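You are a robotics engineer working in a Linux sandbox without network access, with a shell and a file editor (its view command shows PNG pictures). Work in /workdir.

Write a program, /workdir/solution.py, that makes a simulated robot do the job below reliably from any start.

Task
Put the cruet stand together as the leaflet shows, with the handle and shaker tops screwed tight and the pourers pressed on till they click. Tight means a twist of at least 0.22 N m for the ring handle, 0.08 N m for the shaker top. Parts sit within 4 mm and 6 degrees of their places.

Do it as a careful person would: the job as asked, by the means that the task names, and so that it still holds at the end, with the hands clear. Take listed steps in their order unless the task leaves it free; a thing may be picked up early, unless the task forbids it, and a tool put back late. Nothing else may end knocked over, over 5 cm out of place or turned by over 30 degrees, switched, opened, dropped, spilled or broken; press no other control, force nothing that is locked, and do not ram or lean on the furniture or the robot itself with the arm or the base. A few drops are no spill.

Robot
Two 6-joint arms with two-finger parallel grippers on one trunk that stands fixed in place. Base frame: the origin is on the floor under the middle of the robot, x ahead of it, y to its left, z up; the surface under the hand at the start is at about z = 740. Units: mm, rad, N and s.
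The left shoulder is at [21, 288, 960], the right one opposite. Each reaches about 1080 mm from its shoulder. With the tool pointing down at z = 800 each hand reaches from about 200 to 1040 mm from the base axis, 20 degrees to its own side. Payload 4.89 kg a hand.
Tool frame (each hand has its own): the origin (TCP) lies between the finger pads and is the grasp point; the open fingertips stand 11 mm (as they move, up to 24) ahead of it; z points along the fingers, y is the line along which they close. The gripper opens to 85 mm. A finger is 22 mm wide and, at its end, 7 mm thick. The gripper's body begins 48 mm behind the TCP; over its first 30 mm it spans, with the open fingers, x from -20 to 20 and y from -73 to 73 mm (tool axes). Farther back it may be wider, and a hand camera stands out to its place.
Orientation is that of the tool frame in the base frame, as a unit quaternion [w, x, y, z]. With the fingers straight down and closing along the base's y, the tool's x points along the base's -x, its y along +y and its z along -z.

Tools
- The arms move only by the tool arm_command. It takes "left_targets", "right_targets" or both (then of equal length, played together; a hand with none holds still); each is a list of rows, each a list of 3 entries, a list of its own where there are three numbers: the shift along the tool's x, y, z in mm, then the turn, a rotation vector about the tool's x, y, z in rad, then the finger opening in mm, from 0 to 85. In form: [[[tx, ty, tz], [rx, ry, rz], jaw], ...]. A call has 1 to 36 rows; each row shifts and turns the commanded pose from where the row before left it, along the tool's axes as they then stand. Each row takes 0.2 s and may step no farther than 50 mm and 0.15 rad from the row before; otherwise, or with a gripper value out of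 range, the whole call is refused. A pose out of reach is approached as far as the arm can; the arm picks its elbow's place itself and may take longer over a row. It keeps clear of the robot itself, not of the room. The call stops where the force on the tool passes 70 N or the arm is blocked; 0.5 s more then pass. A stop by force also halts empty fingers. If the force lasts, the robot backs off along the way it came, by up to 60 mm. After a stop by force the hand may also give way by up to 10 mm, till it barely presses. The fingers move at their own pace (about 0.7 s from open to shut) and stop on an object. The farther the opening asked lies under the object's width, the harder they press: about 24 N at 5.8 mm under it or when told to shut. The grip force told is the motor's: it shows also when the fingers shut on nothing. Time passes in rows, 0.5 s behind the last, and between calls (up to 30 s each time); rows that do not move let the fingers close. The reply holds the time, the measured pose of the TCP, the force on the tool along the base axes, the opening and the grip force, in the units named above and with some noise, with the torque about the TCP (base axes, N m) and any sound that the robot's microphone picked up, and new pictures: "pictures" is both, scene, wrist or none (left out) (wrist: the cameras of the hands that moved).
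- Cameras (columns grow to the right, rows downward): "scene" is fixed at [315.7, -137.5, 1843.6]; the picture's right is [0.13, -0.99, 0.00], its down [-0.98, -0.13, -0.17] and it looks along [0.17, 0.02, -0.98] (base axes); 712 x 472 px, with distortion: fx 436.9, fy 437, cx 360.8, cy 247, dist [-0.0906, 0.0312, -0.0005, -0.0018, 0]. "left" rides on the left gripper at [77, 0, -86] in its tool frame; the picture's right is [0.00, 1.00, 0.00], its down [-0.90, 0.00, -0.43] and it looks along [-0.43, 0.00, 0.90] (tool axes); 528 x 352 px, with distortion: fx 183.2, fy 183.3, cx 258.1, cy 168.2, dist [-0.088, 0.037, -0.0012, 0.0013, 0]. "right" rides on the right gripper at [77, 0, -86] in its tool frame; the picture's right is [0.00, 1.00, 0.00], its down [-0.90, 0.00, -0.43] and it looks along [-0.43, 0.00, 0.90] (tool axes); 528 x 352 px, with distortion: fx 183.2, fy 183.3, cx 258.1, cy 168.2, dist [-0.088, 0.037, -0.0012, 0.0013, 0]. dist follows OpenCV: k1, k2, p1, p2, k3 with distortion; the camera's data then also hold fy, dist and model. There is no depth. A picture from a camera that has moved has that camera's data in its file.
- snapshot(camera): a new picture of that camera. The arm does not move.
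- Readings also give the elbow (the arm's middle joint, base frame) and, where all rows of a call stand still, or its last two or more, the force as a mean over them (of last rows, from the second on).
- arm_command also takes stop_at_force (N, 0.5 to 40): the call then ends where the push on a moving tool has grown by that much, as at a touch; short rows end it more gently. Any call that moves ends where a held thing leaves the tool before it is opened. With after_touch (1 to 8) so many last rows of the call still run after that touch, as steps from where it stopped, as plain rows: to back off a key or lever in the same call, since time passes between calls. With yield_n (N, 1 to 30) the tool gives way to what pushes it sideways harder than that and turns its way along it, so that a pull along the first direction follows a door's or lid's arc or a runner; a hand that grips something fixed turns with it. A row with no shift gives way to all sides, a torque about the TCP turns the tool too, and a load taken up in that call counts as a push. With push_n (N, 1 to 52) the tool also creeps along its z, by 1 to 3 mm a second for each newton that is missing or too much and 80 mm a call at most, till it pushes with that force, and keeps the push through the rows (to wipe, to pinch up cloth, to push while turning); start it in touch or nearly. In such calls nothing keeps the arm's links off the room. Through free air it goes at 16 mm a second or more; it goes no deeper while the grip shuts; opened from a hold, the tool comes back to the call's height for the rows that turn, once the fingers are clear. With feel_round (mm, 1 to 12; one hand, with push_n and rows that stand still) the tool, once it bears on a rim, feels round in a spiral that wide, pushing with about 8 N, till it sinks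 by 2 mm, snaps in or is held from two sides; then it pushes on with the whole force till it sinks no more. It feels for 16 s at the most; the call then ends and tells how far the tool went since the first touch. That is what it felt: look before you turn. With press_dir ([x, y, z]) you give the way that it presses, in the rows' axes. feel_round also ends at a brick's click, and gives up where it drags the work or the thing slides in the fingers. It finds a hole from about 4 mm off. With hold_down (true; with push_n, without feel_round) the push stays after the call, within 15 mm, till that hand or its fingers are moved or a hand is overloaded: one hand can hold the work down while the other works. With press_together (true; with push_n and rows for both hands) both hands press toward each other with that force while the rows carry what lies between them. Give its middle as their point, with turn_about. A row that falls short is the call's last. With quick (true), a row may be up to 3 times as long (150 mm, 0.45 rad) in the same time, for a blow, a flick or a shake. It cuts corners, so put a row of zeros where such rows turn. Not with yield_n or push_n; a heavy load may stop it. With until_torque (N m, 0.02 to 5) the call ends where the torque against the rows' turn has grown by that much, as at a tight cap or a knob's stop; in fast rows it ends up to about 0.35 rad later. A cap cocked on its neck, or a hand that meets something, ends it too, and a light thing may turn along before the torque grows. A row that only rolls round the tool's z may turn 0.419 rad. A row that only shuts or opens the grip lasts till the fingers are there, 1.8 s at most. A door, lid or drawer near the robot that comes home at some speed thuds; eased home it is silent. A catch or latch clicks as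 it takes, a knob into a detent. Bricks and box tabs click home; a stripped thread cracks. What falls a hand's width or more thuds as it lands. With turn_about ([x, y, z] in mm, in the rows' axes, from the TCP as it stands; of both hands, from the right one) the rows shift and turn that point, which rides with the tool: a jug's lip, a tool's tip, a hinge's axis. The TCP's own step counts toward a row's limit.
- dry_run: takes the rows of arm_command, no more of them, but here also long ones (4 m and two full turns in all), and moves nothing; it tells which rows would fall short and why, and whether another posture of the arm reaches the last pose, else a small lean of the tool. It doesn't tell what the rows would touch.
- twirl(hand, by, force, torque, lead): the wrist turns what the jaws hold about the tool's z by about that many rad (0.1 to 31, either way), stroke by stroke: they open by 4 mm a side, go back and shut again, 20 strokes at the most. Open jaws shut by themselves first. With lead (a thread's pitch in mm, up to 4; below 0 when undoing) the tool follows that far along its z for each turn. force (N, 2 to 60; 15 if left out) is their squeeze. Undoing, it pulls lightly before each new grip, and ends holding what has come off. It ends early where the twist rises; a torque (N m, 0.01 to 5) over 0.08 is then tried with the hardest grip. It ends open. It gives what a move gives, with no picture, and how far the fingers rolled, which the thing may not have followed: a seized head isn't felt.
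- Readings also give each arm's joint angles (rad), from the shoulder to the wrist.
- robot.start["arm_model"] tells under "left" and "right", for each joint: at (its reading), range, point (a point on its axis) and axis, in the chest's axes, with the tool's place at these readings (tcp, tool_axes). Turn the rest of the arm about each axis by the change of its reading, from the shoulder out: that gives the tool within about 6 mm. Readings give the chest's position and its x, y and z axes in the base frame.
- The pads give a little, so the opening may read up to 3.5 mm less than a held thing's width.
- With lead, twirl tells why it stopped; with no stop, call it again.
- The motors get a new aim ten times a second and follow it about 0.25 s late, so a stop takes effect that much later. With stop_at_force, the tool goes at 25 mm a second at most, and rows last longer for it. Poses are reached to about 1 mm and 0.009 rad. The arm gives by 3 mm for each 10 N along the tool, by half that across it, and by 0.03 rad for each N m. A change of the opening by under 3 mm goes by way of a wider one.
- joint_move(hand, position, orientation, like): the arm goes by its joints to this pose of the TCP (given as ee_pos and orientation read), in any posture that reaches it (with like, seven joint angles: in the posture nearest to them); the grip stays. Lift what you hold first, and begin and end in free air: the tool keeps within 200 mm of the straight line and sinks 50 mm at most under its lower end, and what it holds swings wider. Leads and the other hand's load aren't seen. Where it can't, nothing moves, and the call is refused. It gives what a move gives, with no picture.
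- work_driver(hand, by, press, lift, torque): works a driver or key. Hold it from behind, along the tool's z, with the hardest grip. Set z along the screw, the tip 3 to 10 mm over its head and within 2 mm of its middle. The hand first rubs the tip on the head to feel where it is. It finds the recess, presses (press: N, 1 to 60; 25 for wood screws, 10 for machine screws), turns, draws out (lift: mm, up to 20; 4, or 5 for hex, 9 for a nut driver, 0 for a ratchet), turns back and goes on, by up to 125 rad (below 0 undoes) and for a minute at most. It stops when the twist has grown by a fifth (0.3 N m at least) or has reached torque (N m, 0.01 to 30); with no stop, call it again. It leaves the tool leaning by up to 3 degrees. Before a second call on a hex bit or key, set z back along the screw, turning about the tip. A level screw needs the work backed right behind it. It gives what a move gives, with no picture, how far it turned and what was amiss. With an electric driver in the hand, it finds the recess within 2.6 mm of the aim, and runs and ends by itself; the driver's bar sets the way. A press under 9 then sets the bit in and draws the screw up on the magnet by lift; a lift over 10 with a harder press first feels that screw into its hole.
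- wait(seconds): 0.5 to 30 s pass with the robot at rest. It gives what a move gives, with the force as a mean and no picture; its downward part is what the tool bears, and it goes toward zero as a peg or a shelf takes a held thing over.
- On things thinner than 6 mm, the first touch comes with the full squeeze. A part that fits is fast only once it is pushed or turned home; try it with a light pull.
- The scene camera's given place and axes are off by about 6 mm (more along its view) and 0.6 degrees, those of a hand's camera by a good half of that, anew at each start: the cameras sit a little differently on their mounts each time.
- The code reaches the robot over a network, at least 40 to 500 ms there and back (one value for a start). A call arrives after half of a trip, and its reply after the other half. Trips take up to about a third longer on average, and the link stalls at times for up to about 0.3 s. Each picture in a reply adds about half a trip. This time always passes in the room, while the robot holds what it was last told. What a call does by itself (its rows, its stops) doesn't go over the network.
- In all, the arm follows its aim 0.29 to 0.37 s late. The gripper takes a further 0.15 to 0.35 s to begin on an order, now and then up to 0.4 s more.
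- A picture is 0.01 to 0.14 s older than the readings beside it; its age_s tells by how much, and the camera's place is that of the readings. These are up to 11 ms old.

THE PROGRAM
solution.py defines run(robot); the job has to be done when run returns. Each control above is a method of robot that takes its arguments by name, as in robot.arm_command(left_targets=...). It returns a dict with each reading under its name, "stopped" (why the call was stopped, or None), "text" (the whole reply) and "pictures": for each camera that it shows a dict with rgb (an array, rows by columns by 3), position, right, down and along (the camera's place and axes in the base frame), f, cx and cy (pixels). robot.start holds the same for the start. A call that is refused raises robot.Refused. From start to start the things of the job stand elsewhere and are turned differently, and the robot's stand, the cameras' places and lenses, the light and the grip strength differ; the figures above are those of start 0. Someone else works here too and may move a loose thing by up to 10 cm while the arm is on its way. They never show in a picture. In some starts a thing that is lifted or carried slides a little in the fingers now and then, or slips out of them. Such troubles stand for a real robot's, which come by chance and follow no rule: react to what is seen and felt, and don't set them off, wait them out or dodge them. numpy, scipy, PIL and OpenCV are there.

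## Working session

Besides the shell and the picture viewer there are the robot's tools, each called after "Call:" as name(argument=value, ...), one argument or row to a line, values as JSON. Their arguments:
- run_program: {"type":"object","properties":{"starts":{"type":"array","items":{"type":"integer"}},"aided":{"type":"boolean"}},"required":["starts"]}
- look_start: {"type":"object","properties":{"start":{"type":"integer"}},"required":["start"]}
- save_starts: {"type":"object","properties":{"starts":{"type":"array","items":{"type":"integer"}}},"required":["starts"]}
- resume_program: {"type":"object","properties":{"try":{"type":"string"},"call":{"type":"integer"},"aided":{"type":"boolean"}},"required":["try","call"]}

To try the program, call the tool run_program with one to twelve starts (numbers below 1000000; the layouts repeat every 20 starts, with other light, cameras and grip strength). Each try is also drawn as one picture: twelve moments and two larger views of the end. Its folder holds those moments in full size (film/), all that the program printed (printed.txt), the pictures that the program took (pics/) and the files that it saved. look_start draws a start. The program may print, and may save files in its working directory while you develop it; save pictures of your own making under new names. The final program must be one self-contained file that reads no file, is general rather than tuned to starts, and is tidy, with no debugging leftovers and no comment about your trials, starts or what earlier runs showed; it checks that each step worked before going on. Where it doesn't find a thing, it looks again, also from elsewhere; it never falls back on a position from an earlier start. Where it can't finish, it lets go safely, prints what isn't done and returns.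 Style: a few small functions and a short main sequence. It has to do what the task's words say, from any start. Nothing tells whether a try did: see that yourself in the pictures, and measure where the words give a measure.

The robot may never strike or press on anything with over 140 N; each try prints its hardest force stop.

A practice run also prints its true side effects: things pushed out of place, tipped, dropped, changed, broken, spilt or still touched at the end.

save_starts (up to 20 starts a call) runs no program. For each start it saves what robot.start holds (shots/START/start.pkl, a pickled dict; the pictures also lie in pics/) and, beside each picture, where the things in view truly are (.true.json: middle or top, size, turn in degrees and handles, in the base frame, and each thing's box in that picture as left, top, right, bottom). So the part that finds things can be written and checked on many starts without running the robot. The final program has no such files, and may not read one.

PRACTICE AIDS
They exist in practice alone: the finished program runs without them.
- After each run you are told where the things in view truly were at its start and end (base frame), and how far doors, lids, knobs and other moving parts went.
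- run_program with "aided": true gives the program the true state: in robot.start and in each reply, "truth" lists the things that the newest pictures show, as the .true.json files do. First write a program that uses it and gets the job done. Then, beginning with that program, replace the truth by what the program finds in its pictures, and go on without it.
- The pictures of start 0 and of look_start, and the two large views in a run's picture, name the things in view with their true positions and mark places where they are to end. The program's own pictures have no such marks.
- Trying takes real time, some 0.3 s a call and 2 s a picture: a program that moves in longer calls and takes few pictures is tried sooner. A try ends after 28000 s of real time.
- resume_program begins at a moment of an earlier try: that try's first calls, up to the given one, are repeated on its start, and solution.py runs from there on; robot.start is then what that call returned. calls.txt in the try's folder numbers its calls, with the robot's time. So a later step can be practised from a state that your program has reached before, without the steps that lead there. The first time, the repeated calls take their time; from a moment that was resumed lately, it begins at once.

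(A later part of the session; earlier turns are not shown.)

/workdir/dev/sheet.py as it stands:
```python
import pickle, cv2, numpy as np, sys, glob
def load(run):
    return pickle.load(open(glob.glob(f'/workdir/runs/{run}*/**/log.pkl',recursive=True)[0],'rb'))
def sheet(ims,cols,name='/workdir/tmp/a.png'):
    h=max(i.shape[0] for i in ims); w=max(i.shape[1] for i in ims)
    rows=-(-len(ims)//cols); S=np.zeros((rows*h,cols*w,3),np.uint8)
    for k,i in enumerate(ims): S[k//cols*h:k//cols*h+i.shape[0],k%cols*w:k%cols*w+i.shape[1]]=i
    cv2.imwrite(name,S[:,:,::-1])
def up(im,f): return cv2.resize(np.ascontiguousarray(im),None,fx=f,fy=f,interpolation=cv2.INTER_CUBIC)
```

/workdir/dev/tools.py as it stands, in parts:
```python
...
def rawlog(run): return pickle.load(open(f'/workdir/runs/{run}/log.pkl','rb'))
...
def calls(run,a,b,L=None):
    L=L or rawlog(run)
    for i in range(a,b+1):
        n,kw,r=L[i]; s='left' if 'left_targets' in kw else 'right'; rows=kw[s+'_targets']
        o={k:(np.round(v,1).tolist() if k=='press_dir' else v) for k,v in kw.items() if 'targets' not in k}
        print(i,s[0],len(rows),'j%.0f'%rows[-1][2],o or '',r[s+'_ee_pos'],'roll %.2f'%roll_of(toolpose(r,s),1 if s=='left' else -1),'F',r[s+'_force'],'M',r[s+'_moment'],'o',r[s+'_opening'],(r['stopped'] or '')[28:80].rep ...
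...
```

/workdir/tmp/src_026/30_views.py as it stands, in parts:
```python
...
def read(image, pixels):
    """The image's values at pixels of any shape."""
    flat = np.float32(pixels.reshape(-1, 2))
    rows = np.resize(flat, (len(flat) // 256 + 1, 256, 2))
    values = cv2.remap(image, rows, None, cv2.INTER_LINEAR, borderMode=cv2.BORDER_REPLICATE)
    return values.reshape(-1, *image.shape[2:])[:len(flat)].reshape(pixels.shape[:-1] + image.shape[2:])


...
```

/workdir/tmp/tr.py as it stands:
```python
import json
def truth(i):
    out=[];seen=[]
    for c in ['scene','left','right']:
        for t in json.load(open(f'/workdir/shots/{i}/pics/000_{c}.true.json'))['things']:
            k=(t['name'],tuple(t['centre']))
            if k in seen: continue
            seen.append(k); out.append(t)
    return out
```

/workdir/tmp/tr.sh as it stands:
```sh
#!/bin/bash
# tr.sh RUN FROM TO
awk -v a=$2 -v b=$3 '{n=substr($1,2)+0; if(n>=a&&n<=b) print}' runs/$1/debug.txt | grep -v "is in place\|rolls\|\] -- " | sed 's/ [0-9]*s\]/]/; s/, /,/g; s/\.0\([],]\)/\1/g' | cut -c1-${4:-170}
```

```bash
cd /workdir; cat src/70_room.py
```

```text
# --------------------------------------------------------------------------------------------- the room

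@dataclass(eq=False)
class Part(Thing):
    """A part with its place in the stand, the height at which it first meets the stand when lowered,
    what guides it there, and how far it has then still to be screwed down."""
    place: tuple = (0, 0, 0)
    entry: float = 0.0
    guide: str = None
    thread: float = 0.0
    seated: bool = False
    tight: bool = False
    tried: tuple = ()

    @property
    def done(self):
        return self.seated and (self.tight or not self.thread)

    def miss(self, off):
        """How far an offset from its place counts; a part may stand high on its thread till it is tight."""
        return length(off - Z * np.clip(off[2], 0, self.thread * (not self.tight)))


def leaflet_parts():
    """The parts in the order of the leaflet's steps."""
    def part(name, shape, colour, *rest):
        return Part(name, shape, colour, None, (), *rest)

    return [
        part("left coaster", COASTER, "cork", (-CRUET_X, BACK_Y, DECK), 23),
        part("right coaster", COASTER, "cork", (CRUET_X, BACK_Y, DECK), 23),
        part("gallery", GALLERY, "steel", (0, 0, SHELF), 153),
        part("stem", STEM, "walnut", (0, BACK_Y, 58), 153),
        part("ring handle", HANDLE, "steel", (0, BACK_Y, 143), 153, None, 4),
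        part("pot", POT, "yellow", (0, POT_Y, DECK), 56, "gallery"),
        part("liner", LINER, "blue", (0, POT_Y, 25), 74, "pot"),
        part("lid", LID, "yellow", (0, POT_Y, 81), 89, "liner"),
        part("salt shaker", SHAKER, "white", (-SHAKER_X, SHAKER_Y, DECK), 56, "gallery"),
        part("pepper shaker", SHAKER, "black", (SHAKER_X, SHAKER_Y, DECK), 56, "gallery"),
        part("salt top", TOP, "steel", (-SHAKER_X, SHAKER_Y, 82), 90, "salt shaker", 5),
        part("pepper top", TOP, "steel", (SHAKER_X, SHAKER_Y, 82), 90, "pepper shaker", 5),
        part("green cruet", CRUET, "green", (-CRUET_X, BACK_Y, 29), 56, "gallery"),
        part("red cruet", CRUET, "red", (CRUET_X, BACK_Y, 29), 56, "gallery"),
        part("green pourer", POURER, "green", (-CRUET_X, BACK_Y, 121), 131, "green cruet"),
        part("red pourer", POURER, "red", (CRUET_X, BACK_Y, 121), 131, "red cruet")]


# First looks of each hand: x, distance from the middle toward its own side, turn outward and pitch in degrees.
SURVEY = [(460, 400, 0, -10), (460, 130, 0, -10), (620, 130, 20, -10), (620, 400, 0, -10), (780, 380, 40, 5),
          (780, 200, 0, 5), (740, 130, 70, 20), (740, 20, -40, 10), (720, 60, 0, 40)]
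# Large and boldly coloured things are looked for first, so that their edges do not mislead later.
SEARCH_ORDER = [BASE, BOARD, GALLERY, CRUET, POT, LINER, SHAKER, LID, POURER, STEM, HANDLE, TOP, COASTER]
GONE, STILL_THERE, FOUND, SURE = 0.25, 0.4, 0.55, 0.8


class Room:
    """The hands, and what is known of the things."""

    def __init__(self, robot):
        self.hands = [Hand(robot, side) for side in ("left", "right")]
        self.base, self.boards = Thing("base", BASE, "marble"), [Thing("board", BOARD, "slate") for _ in range(2)]
        self.parts = {part.name: part for part in leaflet_parts()}
        self.leaflet, self.walls = Thing("leaflet", LEAFLET), []
        self.area = np.array([[250.0, -570], [1000, 620]])
        self.active = self.measured_by = None

    def things(self, *but):
        but += tuple(hand.part for hand in self.hands)
        return [thing for thing in (self.leaflet, *self.boards, self.base, *self.parts.values())
                if thing.T is not None and thing not in but]

    def obstacles(self, *but):
        return self.walls + self.things(*but)

    def loose(self, *but):
        return [thing for thing in self.things(*but) if isinstance(thing, Part) and not thing.seated]

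    def seat(self, part):
        """Where a part is to end, centred on what guides it."""
        T, guide = self.base.T @ pose(part.place), self.parts.get(part.guide)
        if guide and guide.seated:
            T[:2, 3] = apply(guide.T, np.subtract(part.place, guide.place))[:2]
        return T

    def in_place(self, part):
        return bool(part.miss((part.T - self.seat(part))[:3, 3]) < 3 and lean_of(part.T) < 0.06)

    def exposed(self):
        """The seated parts that nothing holds, so that a falling thing may knock them out of place."""
        return [part for part in self.parts.values() if part.seated
                and (part.shape is LID or part.shape is COASTER and not self.parts["gallery"].seated)]

    def load(self, *things):
        """The seated parts, where the base is among the things."""
        return [part for part in self.parts.values() if part.seated and self.base in things]

    def put(self, thing, T):
        for part in self.load(thing):
            part.T = T @ inverse(thing.T) @ part.T
        thing.T = T

    def park(self, hand):
        y = np.clip(self.area[1, 1] - 230, 380, 520) if hand.sign > 0 else -480
        hand.travel(pose([420, y, 1090], DOWN), self.obstacles(), 10)

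    def use(self, hand):
        """Gets the other hand out of the way."""
        if self.active not in (None, hand):
            self.park(self.active)
        self.active = hand
        for each in self.hands:
            each.shyness = 0.2 * (each is not hand)

    def nearest_hand(self, point):
        return min(self.hands, key=lambda hand: length(point - shoulder(hand.sign)) + 300 * hand.shyness)

    def look(self, hand, point, roll, height=80, target=None):
        """A view of a point from as near as is safe, with about a given roll of the wrist."""
        self.use(hand)
        inward, options = unit((shoulder(hand.sign) - point) * [1, 1, 0]), []
        for up, back, more in product(range(0, 240, 30), range(0, 200, 45), (0, -0.5, 0.5, -1, 1)):
            T = aimed(point + Z * (height + up) + inward * back, -Z, roll + more, hand.sign)
            x, y, z = apply(inverse(T), point) - hand.mount[:3, 3]
            if -0.1 * z < -x < z and abs(y) < z:
                sight = np.linspace(point, apply(T, hand.mount[:3, 3]), 50)
                hidden = target is not None and clearance(self.things(target), sight, 1.0).min() < 0
                options.append((up + 0.8 * back + 50 * abs(more) + 120 * hidden, T))
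        for _, T in sorted(options, key=lambda option: option[0]):
            balls = [hand.balls(T), placed_balls(T, 85, hand.sign), placed_balls(T, 25, hand.sign)]
            if balls[0] is not None and all(least_gaps(self.obstacles(), b).min() > gap
                                            for b, gap in zip(balls, (14 if hand.part else 4, 14, 2))):
                hand.travel(T, self.obstacles(), 10)
                hand.jaw = hand.jaw if hand.part else 85.0
                return hand.view()
        raise Trouble("there is no place to look from")

    def look_at_ends(self, hand, part):
        """Slanting views of the two ends of a part that lies."""
        views = []
        for along in np.outer([1, -1], unit(part.T[:3, 2] * (X + Y))):
            point = part.middle + along * (part.shape.height / 2 + 35)
            facing = pose(point, np.c_[along, np.cross(along, Z), -Z])
            with suppress(Trouble):
                views.append(self.look(hand, point, roll_of(facing, hand.sign)))
        return views

    def first_looks(self, hand):
        """Flies a hand over its half of the table and calibrates its camera; gives the views and feature points."""
        self.use(hand)
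        views = []
        for x, out, yaw, pitch in SURVEY:
            axes = turn(-Z * hand.sign * yaw * DEG) @ turn(-Y * pitch * DEG) @ DOWN
            hand.move(pose([x, 60 + hand.sign * out, 965], axes))
            views.append(hand.view())
        hand.move(pose([620, 60 + hand.sign * 150, 1010], DOWN))
        hand.mount, points = calibrate(views, hand.mount)
        hand.gain = colour_gain([View(view.picture, view.tool, view.opening, hand.mount) for view in views])
        return [View(view.picture, view.tool, view.opening, hand.mount, hand.gain) for view in views], points

    def survey(self):
        """Finds the table, the walls beside and behind it, the leaflet and all the things."""
        for hand in self.hands:
            hand.move(pose([420, hand.sign * 400, 1090], DOWN))
        self.walls = [Thing("trunk", Shape(Slab((380, 380, 1600), 150)), T=np.eye(4))]
        views, points = zip(*map(self.first_looks, self.hands))
        self.map_out(sum(views, []), np.vstack(points))
        if self.missing():
            self.find(self.missing(), sum(views, []) + self.look_all_over(), self.area)
        if self.base.T is None:
            raise Trouble("the base is not to be seen")

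    def map_out(self, views, points):
        self.leaflet.T, self.area = find_leaflet(views, points), find_table(views)
        middle, size = self.area.mean(0), self.area[1] - self.area[0]
        self.walls += [Thing("table", Shape(Slab((*size + 10, 40))), "wood", pose([*middle, TABLE - 40])),
                       Thing("wall", Shape(Slab((2000, 200, 2000))), T=pose([800, self.area[1, 1] + 108, 0])),
                       Thing("wall", Shape(Slab((200, 2000, 2000))), T=pose([self.area[1, 0] + 108, 0, 0]))]
        self.find(self.missing(), views, self.area)

    def missing(self):
        return [thing for thing in (self.base, *self.boards, *self.parts.values()) if thing.T is None]

    def look_all_over(self):
        low, high = self.area[0] + 170, self.area[1] - 170
        views = []
        for row, y in enumerate(np.linspace(high[1], low[1], 4)):
            for x, roll in zip(np.linspace(low[0], high[0], 3)[::(-1) ** row], (1.2, 0, -1.2)):
                point = np.array([x, y, TABLE])
                with suppress(Trouble):
                    views.append(self.look(self.nearest_hand(point), point, roll, 230))
        return views

    def find(self, wanted, views, area, levels=(TABLE,)):
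        """Searches the views for the wanted things; True where all were found. Others keep the pose they had.
        A handle and a top look much alike, so one that is in doubt waits till the rest have been placed."""
        area = np.clip(area, self.area[0] + 18, self.area[1] - 18)
        fields, lost = {view: view.field for view in views}, sorted(wanted, key=lambda t: SEARCH_ORDER.index(t.shape))
        explain(fields, self.things(*lost, *self.load(*lost)))
        queue = [(thing, SURE if thing.shape in (HANDLE, TOP) and thing is not lost[-1] else FOUND) for thing in lost]
        for thing, least in queue:
            worth, T, others = 0.0, None, self.things(*lost, *self.load(*lost))
            for level in levels:
                if worth < SURE:
                    found = search(laden(thing, self.load(thing)), views, others, fields, area, level)
                    worth, T = found if found[0] > worth else (worth, T)
            if worth > least:
                self.put(thing, self.rested(thing, T, nearest_views(views, apply(T, thing.shape.middle), 5)))
                lost.remove(thing)
                explain(fields, [thing, *self.load(thing)])
            elif least > FOUND:
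                queue.append((thing, FOUND))
        return not lost

    def find_again(self, thing):
        """Looks for a thing round the place where it last was, and then all over the table.
        A part that is nowhere else may stand in its place, where it is harder to make out."""
        if thing.T is not None:
            point = np.array([*thing.middle[:2], TABLE])
            hand = self.active if self.active.part else self.nearest_hand(point)
            views = [self.look(hand, point, roll, 200) for roll in (-2.1, 0, 2.1)]
            if self.review(views, point, 350, thing):
                return
        if not (self.review(self.look_all_over(), np.array([*self.area.mean(0), TABLE]), 900, thing)
                or isinstance(thing, Part) and self.look_in_place(thing)):
            raise Trouble(f"the {thing.name} is not to be found")

    def review(self, views, point, radius, wanted=None):
        """Checks the things round a point and searches for those that have moved; True where the wanted is found."""
        lost, before = [wanted] * (wanted is not None), wanted and wanted.T
        for thing in [self.base, *self.loose()]:
            near = nearest_views(views, thing.middle, 3)
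            if thing is not wanted and near and length(thing.middle - point) < radius:
                worth, count = merit(thing, thing.T, near, self.things(thing))
                if count > 50 and worth < STILL_THERE and not self.confirm(thing, near) and worth < GONE:
                    lost.append(thing)
        if self.base in lost:
            self.measured_by = None
        if lost:
            levels = TABLE + np.unique([0, DECK, SHELF, wanted.place[2]] if isinstance(wanted, Part) else [0])
            self.find(lost, views, point[:2] + np.array([[-1], [1]]) * (radius + 110), levels)
        return wanted is not None and wanted.T is not before

    def rested(self, thing, T, views):
        """Puts a fitted pose the right way round, straight where it nearly is, and on what lies just under it."""
        T = right_way_round(thing, T, views, self.things(thing))
        if thing.shape in (GALLERY, COASTER):
            flat = laid_flat(thing.shape, T, [board for board in self.boards if board.T is not None])
            if length(apply(flat, thing.shape.points) - apply(T, thing.shape.points)).mean() < 3.5:
                return flat
        if thing.shape is GALLERY:
            return T
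        if lean_of(T) < 0.11:
            T = fit(thing.shape, upright(T, thing.shape.middle), views, self.things(thing), (2, 2, 2, 0, 0, 0.02),
                    (1.3, 1, 0.7))
        elif thing.shape is HANDLE and lean_of(T) > 1:
            T = T @ spin(np.arctan(-T[2, 0] / T[2, 1]))
            T = fit(HANDLE, T, views, self.things(thing), (3, 3, 3, 0.03, 0.1, 0.01), frame=T)
        ground = [other for other in self.obstacles(thing)
                  if other.colour == "wood" or other.shape is BOARD is not thing.shape]
        gap = clearance(ground, apply(T, thing.shape.points)).min()
        return shifted(T, -Z * gap) if gap < 4.5 else T

    def confirm(self, thing, views):
        """Fits a thing to fresh views; False where they, or the last of them, do not show it near its pose."""
        others = self.things(thing)
        slack = (4, 4, 0.5, 0, 0, 0.05) if thing is self.base else (4, 4, 3, 0.1, 0.1, 0.05)
        T = fit(thing.shape, thing.T, views, others, slack)
        latest, count = merit(thing, T, views[-1:], others)
        if merit(thing, T, views, others)[0] < STILL_THERE or count > 40 and latest < 0.8 * STILL_THERE:
            return False
        self.put(thing, self.rested(thing, T, views))
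        return True

    def make_sure(self, part, views):
        """Confirms a part in close views; where they leave a doubt, it is searched for in them afresh."""
        if self.confirm(part, views) and merit(part, part.T, views, self.things(part))[0] > SURE:
            return True
        return self.find([part], views, part.middle[:2] + np.array([[-45], [45]])) \
            or part.shape is COASTER and self.confirm(part, views)

    def measure_stand(self, hand, fresh=()):
        """Measures the stand and the seated parts from two sides; gives the fresh parts that are not in place."""
        for _ in range(3):
            views = [self.look(hand, apply(self.base.T, DECK * Z), roll, 140)
                     for roll in sorted((-1.5, 1.5), key=lambda roll: abs(roll - hand.roll))]
            if self.confirm(self.base, views):
                break
            self.find_again(self.base)
        else:
            raise Trouble("the base is not to be seen")
        self.measured_by = hand
        guides = [part.guide for part in self.parts.values() if not part.seated]
        watched = [part for part in self.parts.values() if part in fresh or part.seated and part.name in guides]
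        doubted = [part for part in watched if not self.seen_in_place(part, views) and part in fresh]
        return [part for part in doubted if not self.look_in_place(part)]

    def look_in_place(self, part):
        """Whether close looks from three sides show a part in its place."""
        point = apply(self.seat(part), part.shape.middle)
        return self.seen_in_place(part, [self.look(self.active, point, roll) for roll in (-2, 0, 2)])

    def seen_in_place(self, part, views):
        """Whether the views show a part in its place rather than near it or not at all; notes its play."""
        def worth(T):
            return merit(part, T, views, others)[0] - 0.04 * part.miss(T[:3, 3] - seat)

        others, seat = self.things(part), self.seat(part)[:3, 3]
        base = fit(BASE, self.base.T, views, self.things(self.base), (0, 0, 3, 0, 0, 0), (1.3, 1))
        seat[2] += base[2, 3] - self.base.T[2, 3]
        T = standing(self.base.T, seat)
        if part.shape is HANDLE:
            T = max((T @ spin(angle) for angle in np.arange(18) * np.pi / 18), key=worth)
        slack = (3, 3, 3, 0, 0, 0.05 if part.shape is HANDLE else 0.01)
        T = max(T, *(fit(part.shape, T, views, others, slack, r) for r in ((1.3, 1), (4, 3, 2, 1.3, 1))), key=worth)
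        if part.miss(T[:3, 3] - seat) > 4 or worth(T) < (0.8 * STILL_THERE if part.shape is SHAKER else FOUND):
            return False
        play = (T[:3, 3] - seat) * (X + Y)
        part.T = pose(self.seat(part)[:3, 3] + play * np.interp(length(play), [1.2, 3], [0.8, 0]), T[:3, :3])
        return True

    def free_spots(self, part):
        """Flat, free places to stand a part on, the handiest first and well apart."""
        grid = floor_grid(self.area[0] + 110, self.area[1] - 110, 20, TABLE).reshape(-1, 3)
        t, radius = np.arange(16) * np.pi / 8, max(part.shape.girth, part.shape.height / 2)
        rim = grid[:, None] + np.c_[np.cos(t), np.sin(t), 0 * t] * (radius + 12) + 4 * Z
        on = clearance([board for board in self.boards if board.T is not None], rim) < 0
        grid[on.all(1), 2] += MAT
        others = [thing for thing in self.things(part) if thing.shape is not BOARD]
        room = clearance(others, grid + 10 * Z, 200.0) - radius
        cost = 0.3 * length(grid - part.middle) + length(grid - [560, self.base.T[1, 3], TABLE]) \
            - 4 * np.minimum(room, 90)
        cost[(on.any(1) & ~on.all(1)) | (room < 30)] = np.inf
        while np.isfinite(cost.min()):
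            spot = grid[cost.argmin()]
            cost[length(grid - spot) < 110] = np.inf
            yield pose(spot)
```

```bash
cd /workdir; cat src/80_job.py
```

```text
# --------------------------------------------------------------------------------- picking and placing

ROCKING = 0.55


def pick_up(room, part, plan):
    """Looks at a part from two sides and lifts it; False where it no longer lies as planned."""
    hand, planned = plan.hand, part.T @ plan.hold
    roll, rise = roll_of(planned, hand.sign), rise_clear(part, part.T, plan.hold)
    views = room.look_at_ends(hand, part) if 1 < lean_of(part.T) < 2.5 else []
    views.append(room.look(hand, part.middle, roll - np.copysign(1.5, roll), 80, part))
    hand.set_jaw(plan.opening)
    hand.travel(shifted(planned, Z * rise), room.obstacles(), 3)
    views.append(hand.view())
    if not room.make_sure(part, views):
        print(f"The {part.name} is not where it was seen; looking for it.")
        part.refuted += (part.middle,)
        room.find_again(part)
        return False
    room.review(views, part.middle, 200)
    T = part.T @ plan.hold
    if length((T - planned)[:3, 3]) > 12 or angle_between(T, planned) > 0.25 \
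            or risk(T, plan.opening, hand.sign, room.obstacles(), rise) == np.inf:
        return False
    part.tried += (plan,)
    hand.settle(shifted(T, Z * rise), 1.2)
    if hand.move(T, step=4, stop_at_force=8):
        raise Trouble(f"the fingers met something on their way to the {part.name}")
    hand.settle(T, 1)
    hand.set_jaw(0)
    if abs(hand.opening - plan.grip.width) > 4:
        raise Trouble(f"the fingers closed to {hand.opening:.0f} mm on the {part.name}")
    miss = inverse(T) @ hand.T
    plan.hold = plan.hold @ pose(miss[:3, 3] * (X + Z), turn(turn_vector(miss[:3, :3]) * Y))
    hand.part, hand.plan = part, plan
    hand.move(shifted(hand.T, Z * rise), step=12)
    return True


def check_hold(hand, views):
    """Notes where the views agree that the held part has slid along its axis or swung between the fingers."""
    part, plan, believed = hand.part, hand.plan, inverse(hand.plan.hold)
    if not hand.holds():
        raise Trouble(f"the {part.name} has left the fingers")
    views = [View(view.picture, np.eye(4), view.opening, hand.mount, hand.gain) for view in views]
    pads = pose(Z * 14, np.c_[np.cross(Y, believed[:3, 2]), Y, believed[:3, 2]])
    T = fit(part.shape, believed, views, (), (0.15, 0.3, 4, 0.002, 0.05, 0.002), (5, 3, 2, 1.3, 1), pads)
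    gains = [merit(part, T, [view], ())[0] - merit(part, believed, [view], ())[0] for view in views]
    slid = length((apply(plan.hold @ T, part.shape.points) - part.shape.points) * [1, 1, 0.65]).mean()
    if slid > 2 and min(gains) > 0.12 and np.mean(gains) > 0.24:
        print(f"The {part.name} has slid in the fingers.")
        plan.hold = inverse(T)


def tool_at(hand, seat, height=0.0):
    """The pose of the tool when its part is at a height over a seat."""
    return seat @ pose(Z * height) @ spin(hand.plan.twist) @ hand.plan.attitude @ hand.plan.hold


def lower(hand, seat):
    """Lowers the held part by feel to its seat or its thread, feeling round where it lands on a rim."""
    part, up, high = hand.part, seat[:3, 2], np.inf
    goal, near = tool_at(hand, seat, part.thread), np.clip((part.entry - part.place[2]) / 3, 2, 5)
    for attempt in range(7):
        hand.move(shifted(goal, -4 * up), step=1.5, stop_at_force=10 if attempt else 6)
        before, high = high, (hand.T - goal)[:3, 3] @ up
        if high > 2 and before - high < 1:
            if high < near:
                return
            hand.pause(2, push_n=8, feel_round=4, press_dir=list(-up @ hand.T[:3, :3]))
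            high = (hand.T - goal)[:3, 3] @ up
            goal = shifted(hand.T, -high * up)
        if high < 2:
            return
    raise Trouble(f"the {part.name} does not go down to its place")


def let_go(hand, seat):
    """Opens the fingers and lifts them off the part."""
    part, plan = hand.part, hand.plan
    part.T, hand.part = standing(hand.T @ inverse(plan.attitude @ plan.hold), seat[:3, 3]) @ plan.attitude, None
    hand.set_jaw(plan.grip.release)
    hand.move(shifted(hand.T, Z * rise_clear(part, part.T, plan.hold)), step=12)


def set_down(room, hand, spot):
    hand.travel(tool_at(hand, spot, 90), room.obstacles(), 10)
    views = [hand.view()]
    hand.move(tool_at(hand, spot, 25), step=12)
    check_hold(hand, views + [hand.view()])
    hand.move(tool_at(hand, spot, 15))
    hand.move(tool_at(hand, spot, -6), step=1.5, stop_at_force=4)
    part = hand.part
    let_go(hand, spot)
    part.T, part.tried = part.T if lean_of(part.T) > 1 else standing(part.T, spot[:3, 3]), ()


def set_aside(room, part):
    """Stands a part on a free spot, or lets a squat one rock upright there, or else lays it there.
    False where no hand can get at it."""
    leans = [0.0]
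    if lean_of(part.T) > 1 and part.shape in SIDE_GRIPS:
        leans += [ROCKING] * (part.shape in (LID, TOP, POURER))
        leans += [lean_of(part.T) if 1.2 < lean_of(part.T) < 2.5 else np.pi / 2]
    for lean, spot in product(leans, islice(room.free_spots(part), 4)):
        grips = GRIPS[part.shape] + (SIDE_GRIPS[part.shape] if lean else [])
        plan = plan_move(part, spot, room.hands, room.obstacles(part), 40, grips, lean)
        if plan:
            print(f"{'Laying' if lean > ROCKING else 'Standing'} the {part.name} on a free spot.")
            if pick_up(room, part, plan):
                set_down(room, plan.hand, spot)
            return True
    return False


def resting_on(room, part):
    """A loose part that leans on a part or lies over it, if there is one."""
    above = (part.points[::3] + Z * np.arange(6, 100, 6)[:, None, None]).reshape(-1, 3)
    for other in room.loose(part):
        leans = 0.15 < lean_of(other.T) < 1.2 and other.middle[2] > part.middle[2] - 5 \
            and other.shape.height > 2 * other.shape.girth and clearance([other], part.points).min() < 3
        if leans or clearance([other], above).min() < -1:
            return other
    return None


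def put_in(room, part, plan):
    """Carries the held part over its place, makes sure of the stand and the hold, and lowers it."""
    hand, entry = plan.hand, part.entry - part.place[2]
    screwing = part.thread and plan.grip.straight
    if screwing:
        first, last = free_rolls(room, hand, part, plan.hold, plan.grip.release)
        plan.twist += roll_of(tool_at(hand, room.seat(part)), hand.sign) - first
    for _ in range(2):
        hand.travel(hand.lifted(tool_at(hand, room.seat(part), entry + 40), CRUISE), room.obstacles(), 4)
        views = [hand.view()]
        if merit(room.base, room.base.T, views, room.things(room.base))[0] > STILL_THERE:
            break
        room.measure_stand(hand)
    seat = room.seat(part)
    hand.travel(tool_at(hand, seat, entry + 25), room.obstacles(), 4)
    check_hold(hand, views + [hand.view()])
    if hand.move(tool_at(hand, seat, entry + 5), step=4, stop_at_force=8):
        raise Trouble(f"the {part.name} met something over its place")
    hand.settle(tool_at(hand, seat, entry + 5))
    hand.heard = ""
    lower(hand, seat)
    if screwing:
        hand.twist(last - hand.roll, 0.14, push_n=5)
    if part.shape is POURER:
        press_pourer(hand)
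    let_go(hand, seat)


# ------------------------------------------------------------------------------------------ fastening

def free_rolls(room, hand, part, hold, opening):
    """The longest range of the wrist's roll, up to half a turn, over which the hand is free at a part's place."""
    T, things = room.seat(part) @ hold, room.obstacles(part, room.parts.get(part.guide))
    best, first = (0.0, 0.0), None
    for roll in np.arange(-2.6, 2.61, 0.1):
        balls = placed_balls(rolled(T, roll, hand.sign), opening, hand.sign, 10)
        if balls is None or least_gaps(things, balls).min() < 2.5:
            first = None
            continue
        first = roll if first is None else first
        if min(roll - first, np.pi) > best[1] - best[0]:
            best = (first, min(roll, first + np.pi))
    if best[1] - best[0] < 0.6:
        raise Trouble(f"there is no room to turn the {part.name}")
    return best


def reach_round(room, hand, T, opening):
    """Opens the fingers and takes them to a pose round a part on the stand."""
    if length((T - hand.T)[:3, 3]) > 10:
        hand.travel(shifted(T, Z * 40), room.obstacles())
        hand.set_jaw(opening)
        if hand.move(T, step=4, stop_at_force=8):
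            raise Trouble("the fingers met something on their way down")
    else:
        hand.set_jaw(opening)
        hand.twist(roll_of(T, hand.sign) - hand.roll, 0.3)
    hand.settle(T, 1)


def close_on(hand, width, jaw=0):
    hand.set_jaw(jaw)
    if abs(hand.opening - max(width, jaw)) > 4.5:
        raise Trouble(f"the fingers closed to {hand.opening:.0f} mm instead of {width}")


def twist_reaches(hand, torque):
    """Turns on in small steps; True once the twist has stayed over a torque."""
    felt = [0.0, 0.0]
    while hand.roll < 2.75 and len(felt) < 22:
        hand.twist(0.035, 1)
        felt.append(hand.moment[2])
        if np.mean(felt[-3:]) > torque or min(felt[-2:]) > torque + 0.04:
            return True
        if len(felt) > 7 and np.mean(felt[-5:]) < 0.05:
            break
    return False


def screw_handle(room, hand, part):
    """Turns the ring between the fingers like a key, half a turn at a time, and grips it to make it tight."""
    flat = grip_at(pose(Z * 30), 6, 0, 6)
    for stroke in range(16):
        T = part.T @ flat
        reach_round(room, hand, rolled(T, (roll_of(T, hand.sign) + 2.2) % np.pi - 2.2, hand.sign), 58)
        close_on(hand, 6, 8 if stroke else 0)
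        tight = hand.twist(2.0 - hand.roll, 0.14, until_torque=0.12, **({} if stroke else {"push_n": 4}))
        if tight:
            hand.set_jaw(0)
            tight = twist_reaches(hand, 0.29)
        part.T = standing(hand.T @ inverse(flat), part.T[:3, 3])
        if tight:
            hand.set_jaw(30)
            return hand.move(shifted(hand.T, Z * 50), step=12)
    raise Trouble("the ring handle does not get tight")


def screw_top(room, hand, part):
    """Runs a top down its thread. The shaker then turns along, so the last turn is made pressing it on the base."""
    around = grip_at(pose(Z * 9), 35, 0, 4.5)
    first, last = free_rolls(room, hand, part, around, 44)
    for _ in range(int(11 / (last - first)) + 1):
        reach_round(room, hand, rolled(room.seat(part) @ around, first, hand.sign), 44)
        close_on(hand, 35)
        hand.twist(last - hand.roll, 0.14, push_n=7)
    hand.set_jaw(44)
    for _ in range(4):
        if press_and_turn(room, hand, part, 0.1):
            return
    raise Trouble(f"the {part.name} does not get tight")


def press_and_turn(room, hand, part, torque):
    """Presses the fingertips on a top's dome and turns; True once the twist has stayed over a torque."""
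    dome = grip_at(pose(Z * 13), 22, 0, 0)
    T, felt = room.seat(part) @ dome, []
    first, last = free_rolls(room, hand, part, dome, 26)
    hand.move(shifted(hand.T, Z * (T[2, 3] + 12 - hand.T[2, 3])), step=12)
    hand.jaw = 22.0
    over = rolled(shifted(T, Z * 12), first, hand.sign)
    hand.move(over)
    hand.settle(over)
    hand.move(over @ pose(Z * 16), step=0.8, stop_at_force=4)
    for push in (15, 25, 25, 32) + (37,) * 8:
        back = (np.r_[(T - hand.T)[:2, 3], 0] @ hand.T[:3, :3], swing(hand.T[:3, 2], T[:3, 2]) @ hand.T[:3, :3])
        hand.send([back] + [(STILL, Z * min(0.045, (last - first) / 50) * (push > 20))] * 5, push_n=push)
        felt += [hand.moment[2]] * (push > 30)
        tight = len(felt) > 3 and np.mean(felt[-5:]) > torque
        if tight or hand.opening > 28 or hand.roll > last - 0.22:
            break
    hand.move(shifted(hand.T, Z * 15), step=4)
    hand.move(shifted(hand.T, Z * 20))
    return tight


def press_pourer(hand):
    """Pushes the held pourer till it clicks."""
    for push in (6, 10, 14):
        if "snap" in hand.heard or "click" in hand.heard:
            return
        hand.pause(5, push_n=push, press_dir=list(-Z @ hand.T[:3, :3]))
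    if "snap" not in hand.heard and "click" not in hand.heard:
        raise Trouble(f"the {hand.part.name} does not click")


# ---------------------------------------------------------------------------------------------- the job

def plan_step(room, part):
    """The plan that takes a part straight to its place, or None after something was moved to make that possible."""
    if part.T is None:
        room.find_again(part)
    blocker = resting_on(room, part)
    if blocker and set_aside(room, blocker):
        return None
    if lean_of(part.T) < 0.18 or part.shape is HANDLE:
        grips = [grip for grip in GRIPS[part.shape] if grip.straight or part.shape is not TOP]
        plan = plan_move(part, room.seat(part), room.hands, room.obstacles(part), part.entry - part.place[2] + 15,
                         grips, free=part.shape is not GALLERY)
        if plan:
            return plan
    gaps = {other: clearance([other], part.points).min() for other in room.loose(part)}
    for each in [part] + [other for other in sorted(gaps, key=gaps.get) if gaps[other] < 45]:
        if set_aside(room, each):
            return None
    raise Trouble(f"no hand can get at the {part.name}")


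def locate(room, part):
    """Finds a part that has gone astray; it may have come to rest in its place."""
    part.seated = False
    room.find_again(part)
    part.seated = room.in_place(part) and (part.tight or part.shape is not POURER)
    part.tight &= part.seated


def verify(room, parts):
    """Measures the stand and looks for those of the parts that are not seen in their places."""
    for part in room.measure_stand(room.active, parts):
        print(f"The {part.name} is not seen in its place; looking for it.")
        locate(room, part)


def bring(room, part):
    """One attempt to bring a part to its place."""
    plan = plan_step(room, part)
    if plan and room.measured_by is not plan.hand:
        room.measure_stand(plan.hand)
    if plan and pick_up(room, part, plan):
        put_in(room, part, plan)
        part.seated, part.tight = True, part.shape is POURER
        verify(room, [part])


def fasten(room, part):
    hand = room.nearest_hand(part.middle)
    if room.measured_by is not hand:
        room.measure_stand(hand)
    (screw_handle if part.shape is HANDLE else screw_top)(room, hand, part)
    part.tight = True
    if room.measure_stand(hand, [part]):
        part.tight = False
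        raise Trouble(f"the {part.name} is tight but not down in its place")


def free_hand(room):
    """Sets down what the hand holds, or opens it and lifts it; gives the part that it has lost, if any."""
    hand = room.active
    hand.pause()
    if hand.holds():
        hand.move(shifted(hand.T, Z * 20), step=5)
        for spot in islice(room.free_spots(hand.part), 12):
            cost, hand.plan.twist = best_twist(hand.plan, spot, room.obstacles(), 40)
            if cost < np.inf:
                return set_down(room, hand, spot)
        raise Trouble(f"there is no place to set the {hand.part.name} down")
    lost, hand.part = hand.part, None
    if lost:
        lost.T = pose([*hand.T[:2, 3], TABLE])
    hand.set_jaw(min(85, hand.opening + 9))
    hand.move(shifted(hand.T, Z * 30), step=8)
    return lost


def recover(room, part):
    """Frees the hand after trouble, finds the part again and checks the stand."""
    lost, room.measured_by = free_hand(room), None
    if lost or not part.seated:
        locate(room, lost or part)
    verify(room, room.exposed() + [part] * part.seated)


def to_do(room):
    return [part for part in room.parts.values() if not part.done]


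def assemble(room):
    """Works on the first part that is not done, and tries again after trouble."""
    attempts, troubled = Counter(), None
    while to_do(room):
        part = to_do(room)[0]
        attempts[part] += 1
        if attempts[part] > 24:
            raise Trouble(f"the {part.name} could not be put in place")
        try:
            if troubled:
                recover(room, troubled)
                troubled = None
            else:
                (fasten if part.seated else bring)(room, part)
        except (Trouble, ValueError) as trouble:
            print(f"Trouble: {trouble}.")
            troubled = troubled or part
            attempts[part, str(trouble)] += 1
            if attempts[part, str(trouble)] > 3:
                raise
        if part.done:
            print(f"The {part.name} is in place.")


def run(robot):
    room = Room(robot)
    try:
        room.survey()
        assemble(room)
    except Exception as trouble:
        print(f"Giving up: {trouble}. Not done:", ", ".join(part.name for part in to_do(room)))
        with suppress(Trouble, robot.Refused):
            free_hand(room)
    with suppress(Trouble):
        room.park(room.active)
```

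```bash
cd /workdir; tmp/tr.sh 026_start308 150 185 220; echo ------; tmp/tr.sh 026_start303 310 335 220; echo -----; tmp/tr.sh 026_start313 445 475 220
```

```text
[152]   lowered [0.4,0,-0.2] F [-1,0,1]
[158]   confirm base True [637.9,8.6,816.5] lean 0.0 merit [[1.01,327],[0.9,328]] err [-0.1,-0.4,0.5] tilt 0
[158]   stand stem off [0.2,0.5,0]  err [-0.4,0.3,0.5] tilt 0
[163]   confirm base True [637.9,8.9,816.5] lean 0.0 merit [[0.97,328],[0.98,321]] err [-0.1,-0.1,0.5] tilt 0
[163] pick ring handle [799,-109.9,768] lean 0 right tilt 0 w24/33
[168]   confirm ring handle True [799.2,-109.6,768] lean 0.0 merit [[1.11,102],[1.15,83]] err [0.2,0.4,-0] tilt 0
[170] Trouble: the fingers met something on their way to the ring handle.
[179]   find True [('ring handle',([799,-110,768],0))]
[183]   confirm base True [638,8.7,816.5] lean 0.0 merit [[0.96,323],[0.99,326]] err [-0,-0.3,0.5] tilt 0
[183] pick ring handle [799.2,-110.1,768] lean 0 right tilt 12 w24/33
------
[313]   confirm base True [427,184.7,816.5] lean 0.0 merit [[0.95,364],[1.03,373]] err [0,-0.3,0.5] tilt 0
[313]   stand liner off [-0,-0,0]  err [1.6,0.2,0] tilt 0
[313] pick lid [663.7,-65.1,763] lean 0 left tilt 0 w14/30
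[319]   confirm lid False [663.7,-65.1,763] lean 0.0 merit [[1.14,100],[-0,101]] err [0.7,-0.1,0] tilt 0
[319]   find True [('lid',([663,-64,763],0))]
[323] Trouble: the fingers closed to 0 mm on the lid.
[333]   find True [('lid',([712,-99,765],7))]
-----
[446]   press_and_turn True [0.06,0.1,0,0.11,0.16,0.03,0.1,0.13]
[450]   confirm base True [732,121.4,816.5] lean 0.0 merit [[0.97,335],[0.86,351]] err [0,0.4,0.5] tilt 0
[450]   stand salt top off [-0.1,-1.5,-0]  err [0.5,0.5,-0.7] tilt 0
[450] pick pepper top [610.1,-135.5,756.3] lean 0 left tilt 0 w35/51
[455]   confirm pepper top False [610.1,-135.5,756.3] lean 0.0 merit [[1.1,52],[0,52]] err [0.1,0.5,0.3] tilt 0
[455]   find True [('pepper top',([610,-138,757],10))]
[455]   picked False opening 51.4
[455] Standing the pepper top on a free spot.
[455] pick pepper top [609.6,-138.2,756.7] lean 10 left tilt 12 w35/51
[460]   confirm pepper top False [609.6,-138.2,756.7] lean 9.8 merit [[-0,52],[0,50]] err [-0.4,-2.2,0.7] tilt 0
[460]   find False [('pepper top',([610,-138,757],10))]
[460] The pepper top is not where it was seen; looking for it.
[467]   find True [('pepper top',([632,-209,756],0))]
[467]   picked False opening 51.0
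[471]   confirm base True [732.3,121.1,816.5] lean 0.0 merit [[1.02,304],[0.92,241]] err [0.3,0.1,0.5] tilt 0
[471] pick pepper top [631.7,-209.3,756.3] lean 0 right tilt 0 w35/51
```

```bash
cd /workdir; cat dev/final.py; ls runs/026_start308; python3 dev/final.py $(ls runs | grep ^026 | tr '\n' ',' | sed 's/,$//') 2>&1 | tail -40; grep -c . tmp/mc2.txt; grep -c NONE tmp/mc2.txt
```

```text
exec(open('/workdir/dev/tools.py').read())
KIND={'gallery':'ring gallery','stem':'wooden stem','coaster':'cork coaster','green cruet':'green oil cruet','red cruet':'red vinegar cruet','salt shaker':'white salt shaker','pepper shaker':'black pepper shaker','pot':'yellow mustard pot','liner':'blue pot liner','lid':'yellow pot lid','top':'shaker top'}
def kind(n): return KIND.get(n) or KIND.get(n.split()[-1]) or n
for run in sys.argv[1].split(','):
    L=rawlog(run); tr=[]
    for x in L[::-1][:14]: tr+=[t for t in x[2].get('truth') or []]
    b=[t for t in tr if 'base' in t['name']][0]; B=truepose(b); out=[]
    for p in leaflet_parts():
        want=apply(B,p.place+p.shape.middle); c=[t for t in tr if t['name']==kind(p.name)]
        if not c: out.append('?'); continue
        t=min(c,key=lambda t:length(t['centre']-want)); e=length(t['centre']-want); out.append('%.1f'%e+('/%d'%t['tilt'] if t['tilt'] else '') if e<20 else '-')
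    print(run,*out)
calls.txt
debug.txt
dump.pkl
film
film.png
log.pkl
pics
printed.txt
solution.py
026_start302 1.0 0.7 0.6 0.7 0.9 0.5 0.5 0.5 2.1 1.1 2.3 - 0.9 0.9 0.9 0.9
026_start303 0.7 1.0 1.0 0.9 0.9 1.0 1.8 1.0 1.0 1.6 1.5 - 0.8 1.1 0.8 1.1
026_start305 1.1 0.9 1.0 1.4 0.7 1.2 1.4 0.9 0.9 1.1 1.4 - 1.2 1.1 1.2 1.1
026_start306 1.3 1.1 0.6 1.4 0.6 0.6 1.4 1.4 1.3 1.1 - 1.5 1.4 1.0 1.4 1.0
026_start307 1.0 0.9 0.6 0.9 1.0 1.1 1.1 0.5 0.9 1.2 1.4 - 1.1 0.5 1.1 1.6
026_start308 0.7 1.2 1.1 1.2 0.9 1.2 1.1 0.5 2.3 2.3 - 2.5 0.9 1.2 0.9 1.2
026_start311 0.3 0.5 0.6 1.0 0.9 0.8 2.1 0.8 1.0 1.7 - 2.0 0.8 0.7 0.8 0.8
026_start312 0.7 0.3 1.1 1.2 0.9 1.3 2.5 2.5 1.1 1.5 - 1.8 1.3 0.9 2.0 1.3
026_start313 0.6 0.8 0.6 0.8 1.2 1.0 0.9 0.9 1.1 0.5 1.6 - 0.7 1.3 0.7 2.2
026_start314 0.9 0.6 0.9 1.2 0.9 1.4 2.7 2.8 0.9 1.2 1.4 - 1.4 1.4 1.4 1.4
026_start316 0.5 0.7 0.6 0.5 0.7 1.1 1.8 1.1 1.3 0.7 1.7 - 1.0 1.7 1.0 1.7
026_start319 0.1 0.2 0.7 0.2 0.5 1.3 1.0 1.0 1.1 0.7 1.5 - 1.2 1.4 1.2 1.4
308
10
```

```bash
cd /workdir; python3 - <<'E'
exec(open('dev/tools.py').read())
L=rawlog('026_start308')
calls('026_start308',164,174,L)
E
grep -h -A1 "confirm .* False" runs/02[3-6]_*/debug.txt | grep -v "^--" | cut -c1-200 | sed 's/, /,/g' | head -120
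```

```text
164 r 23 j85  [798.0, -110.6, 848.8] roll -1.06 F [0.2, 0.8, 1.2] M [0.0, 0.01, 0.02] o 85.3 
165 r 1 j85 {'pictures': 'wrist'} [797.9, -110.6, 848.9] roll -1.06 F [-0.2, 0.3, -0.2] M [0.02, 0.01, -0.04] o 85.3 
166 r 2 j33  [797.9, -110.6, 848.9] roll -1.06 F [0.2, -0.3, -0.4] M [0.0, 0.0, 0.03] o 33.5 
167 r 19 j33  [801.2, -110.3, 839.3] roll 0.43 F [-0.5, -0.3, -0.7] M [0.03, -0.01, 0.0] o 33.5 
168 r 1 j33 {'pictures': 'wrist'} [801.1, -110.3, 839.6] roll 0.43 F [0.2, -0.3, -1.1] M [-0.01, 0.0, 0.01] o 33.5 
169 r 1 j33  [799.1, -109.8, 840.1] roll 0.45 F [-0.4, -0.5, -1.1] M [0.02, -0.02, 0.0] o 33.5 
170 r 19 j33 {'stop_at_force': 8} [798.4, -108.0, 766.1] roll 0.45 F [-0.2, -0.3, 0.2] M [-0.02, -0.01, 0.02] o 33.5 d): the force on the tool changed by as much as was 
171 r 1 j33  [798.4, -108.1, 766.2] roll 0.45 F [-0.3, -0.4, 1.0] M [0.01, 0.01, 0.0] o 33.5 
172 r 2 j42  [798.4, -107.7, 766.2] roll 0.46 F [0.8, 1.8, -0.3] M [0.05, -0.01, -0.02] o 42.4 
173 r 4 j42  [798.7, -108.8, 797.3] roll 0.45 F [-0.2, 0.6, -0.1] M [0.02, 0.03, 0.02] o 42.4 
174 r 27 j42  [799.5, -109.2, 938.5] roll -2.10 F [0.4, 1.0, 1.2] M [0.01, -0.04, -0.01] o 42.4 
[283 801s]   confirm lid False [450.0,205.0,754.0] lean 0.0 merit [[-0.0,101.0],[0.01,102.0]] err [-3.0,-1.0,0.0] tilt 0
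[283 801s]   find False [('lid',([450.0,205.0,754.0],0))]
[76 200s]   confirm right coaster False [507.6,141.1,744.5] lean 0.0 merit [[0.69,73.0],[0.02,73.0]] err [0.6,-0.9,0.5] tilt 0
[76 200s]   find False [('right coaster',([508.0,141.0,744.0],0))]
[76 200s]   confirm right coaster False [507.6,141.1,744.5] lean 0.0 merit [[0.69,73.0],[0.02,73.0]] err [0.6,-0.9,0.5] tilt 0
[76 200s] The right coaster is not where it was seen; looking for it.
[82 221s]   confirm red pourer False [720.2,-86.0,769.0] lean 0.0 merit [[0.14,22.0],[0.19,45.0]] err [0.2,0.0,0.0] tilt 0
[82 221s]   find False [('right coaster',([460.0,124.0,744.0],0)),('red pourer',([720.0,-86.0,769.0],0))]
[234 729s]   confirm liner False [789.7,-17.7,772.0] lean 0.0 merit [[-0.02,116.0],[-0.01,114.0]] err [0.7,0.3,0.0] tilt 0
[234 729s]   find False [('liner',([790.0,-18.0,772.0],0))]
[46 133s]   confirm base False [504.4,-4.9,816.5] lean 0.0 merit [[0.01,682.0],[0.08,648.0]] err [0.4,0.1,0.5] tilt 0
[52 151s]   find True [('base',([570.0,-11.0,816.0],0))]
[46 144s]   confirm base False [657.0,113.0,816.5] lean 0.0 merit [[-0.06,693.0],[-0.04,684.0]] err [-0.0,0.0,0.5] tilt 0
[52 164s]   find True [('base',([603.0,96.0,816.0],0))]
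[122 443s]   confirm right coaster False [741.3,103.0,773.2] lean 31.4 merit [[-0.03,76.0],[0.08,75.0]] 
[122 443s]   find False [('right coaster',([741.0,103.0,773.0],31))]
[122 443s]   confirm right coaster False [741.3,103.0,773.2] lean 31.4 merit [[-0.03,76.0],[0.08,75.0]] 
[122 443s] The right coaster is not where it was seen; looking for it.
[349 1214s]   confirm salt shaker False [721.3,-66.0,778.6] lean 153.2 merit [[-0.05,84.0]] 
[349 1214s]   find True [('salt shaker',([722.0,-41.0,758.0],92))]
[257 781s]   confirm lid False [501.6,-428.6,754.0] lean 0.0 merit [[0.01,100.0],[-0.05,100.0]] err [-0.4,-0.6,0.0] tilt 0
[257 781s]   find False [('lid',([502.0,-429.0,754.0],0))]
[263 804s]   confirm salt shaker False [443.9,-108.7,775.0] lean 0.0 merit [[0.37,53.0]] err [-0.1,-0.7,0.0] tilt 0
[263 804s]   find True [('lid',([441.0,-378.0,754.0],0)),('salt shaker',([814.0,-57.0,796.0],10))]
[291 900s]   confirm salt shaker False [814.0,-56.6,795.7] lean 9.9 merit [[0.04,145.0],[-0.07,142.0]] 
[291 900s]   find False [('salt shaker',([814.0,-57.0,796.0],10))]
[320 1011s]   confirm pepper shaker False [414.2,-256.6,778.7] lean 20.4 merit [[0.61,141.0],[0.17,140.0]] err [1.2,9.4,3.7] tilt 0
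[320 1011s]   find True [('pepper shaker',([413.0,-266.0,775.0],0))]
[215 610s]   confirm pot False [633.4,-239.0,776.0] lean 0.0 merit [[0.02,138.0],[-0.0,129.0]] err [0.4,0.0,0.0] tilt 0
[215 610s]   find False [('pot',([633.0,-239.0,776.0],0))]
[227 709s]   confirm ring handle False [568.9,261.1,777.0] lean 0.0 merit [[0.69,103.0],[0.28,91.0]] err [-0.1,0.1,-0.0] tilt 0
[227 709s]   find True [('ring handle',([569.0,261.0,777.0],0))]
[46 126s]   confirm base False [753.9,149.8,816.5] lean 0.0 merit [[-0.02,632.0],[-0.08,647.0]] err [-0.1,-0.2,0.5] tilt 0
[52 143s]   find True [('base',([783.0,211.0,816.0],0))]
[102 289s]   confirm green pourer False [380.0,185.0,760.0] lean 0.0 merit [[0.11,80.0],[-0.11,80.0]] err [1.0,0.0,-4.0] tilt 31
[102 289s]   find True [('green pourer',([381.0,199.0,760.0],0))]
[319 894s]   confirm lid False [663.7,-65.1,763.0] lean 0.0 merit [[1.14,100.0],[-0.0,101.0]] err [0.7,-0.1,0.0] tilt 0
[319 894s]   find True [('lid',([663.0,-64.0,763.0],0))]
[52 143s]   confirm left coaster False [629.0,210.6,753.5] lean 0.0 merit [[1.51,73.0],[-0.0,73.0]] err [-0.0,-0.4,0.5] tilt 0
[52 143s]   find True [('left coaster',([630.0,210.0,754.0],0))]
[57 163s]   confirm left coaster False [629.6,210.4,753.5] lean 0.0 merit [[-0.0,73.0],[-0.0,73.0]] err [0.6,-0.6,0.5] tilt 0
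[57 163s]   find False [('left coaster',([630.0,210.0,754.0],0))]
[57 163s]   confirm left coaster False [629.6,210.4,753.5] lean 0.0 merit [[-0.0,73.0],[-0.0,73.0]] err [0.6,-0.6,0.5] tilt 0
[57 163s] The left coaster is not where it was seen; looking for it.
[75 210s]   confirm right coaster False [507.1,141.7,744.5] lean 0.0 merit [[0.4,73.0],[0.27,73.0]] err [0.1,-0.3,0.5] tilt 0
[75 210s]   find False [('right coaster',([507.0,142.0,744.0],0))]
[75 210s]   confirm right coaster False [507.1,141.7,744.5] lean 0.0 merit [[0.4,73.0],[0.27,73.0]] err [0.1,-0.3,0.5] tilt 0
[75 210s] The right coaster is not where it was seen; looking for it.
[81 232s]   confirm red pourer False [720.2,-85.8,769.0] lean 0.0 merit [[0.04,29.0],[0.37,62.0]] err [0.2,0.2,0.0] tilt 0
[81 232s]   find False [('right coaster',([507.0,142.0,744.0],0))]
[455 1410s]   confirm pepper top False [610.1,-135.5,756.3] lean 0.0 merit [[1.1,52.0],[0.0,52.0]] err [0.1,0.5,0.3] tilt 0
[455 1410s]   find True [('pepper top',([610.0,-138.0,757.0],10))]
[460 1430s]   confirm pepper top False [609.6,-138.2,756.7] lean 9.8 merit [[-0.0,52.0],[0.0,50.0]] err [-0.4,-2.2,0.7] tilt 0
[460 1430s]   find False [('pepper top',([610.0,-138.0,757.0],10))]
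```

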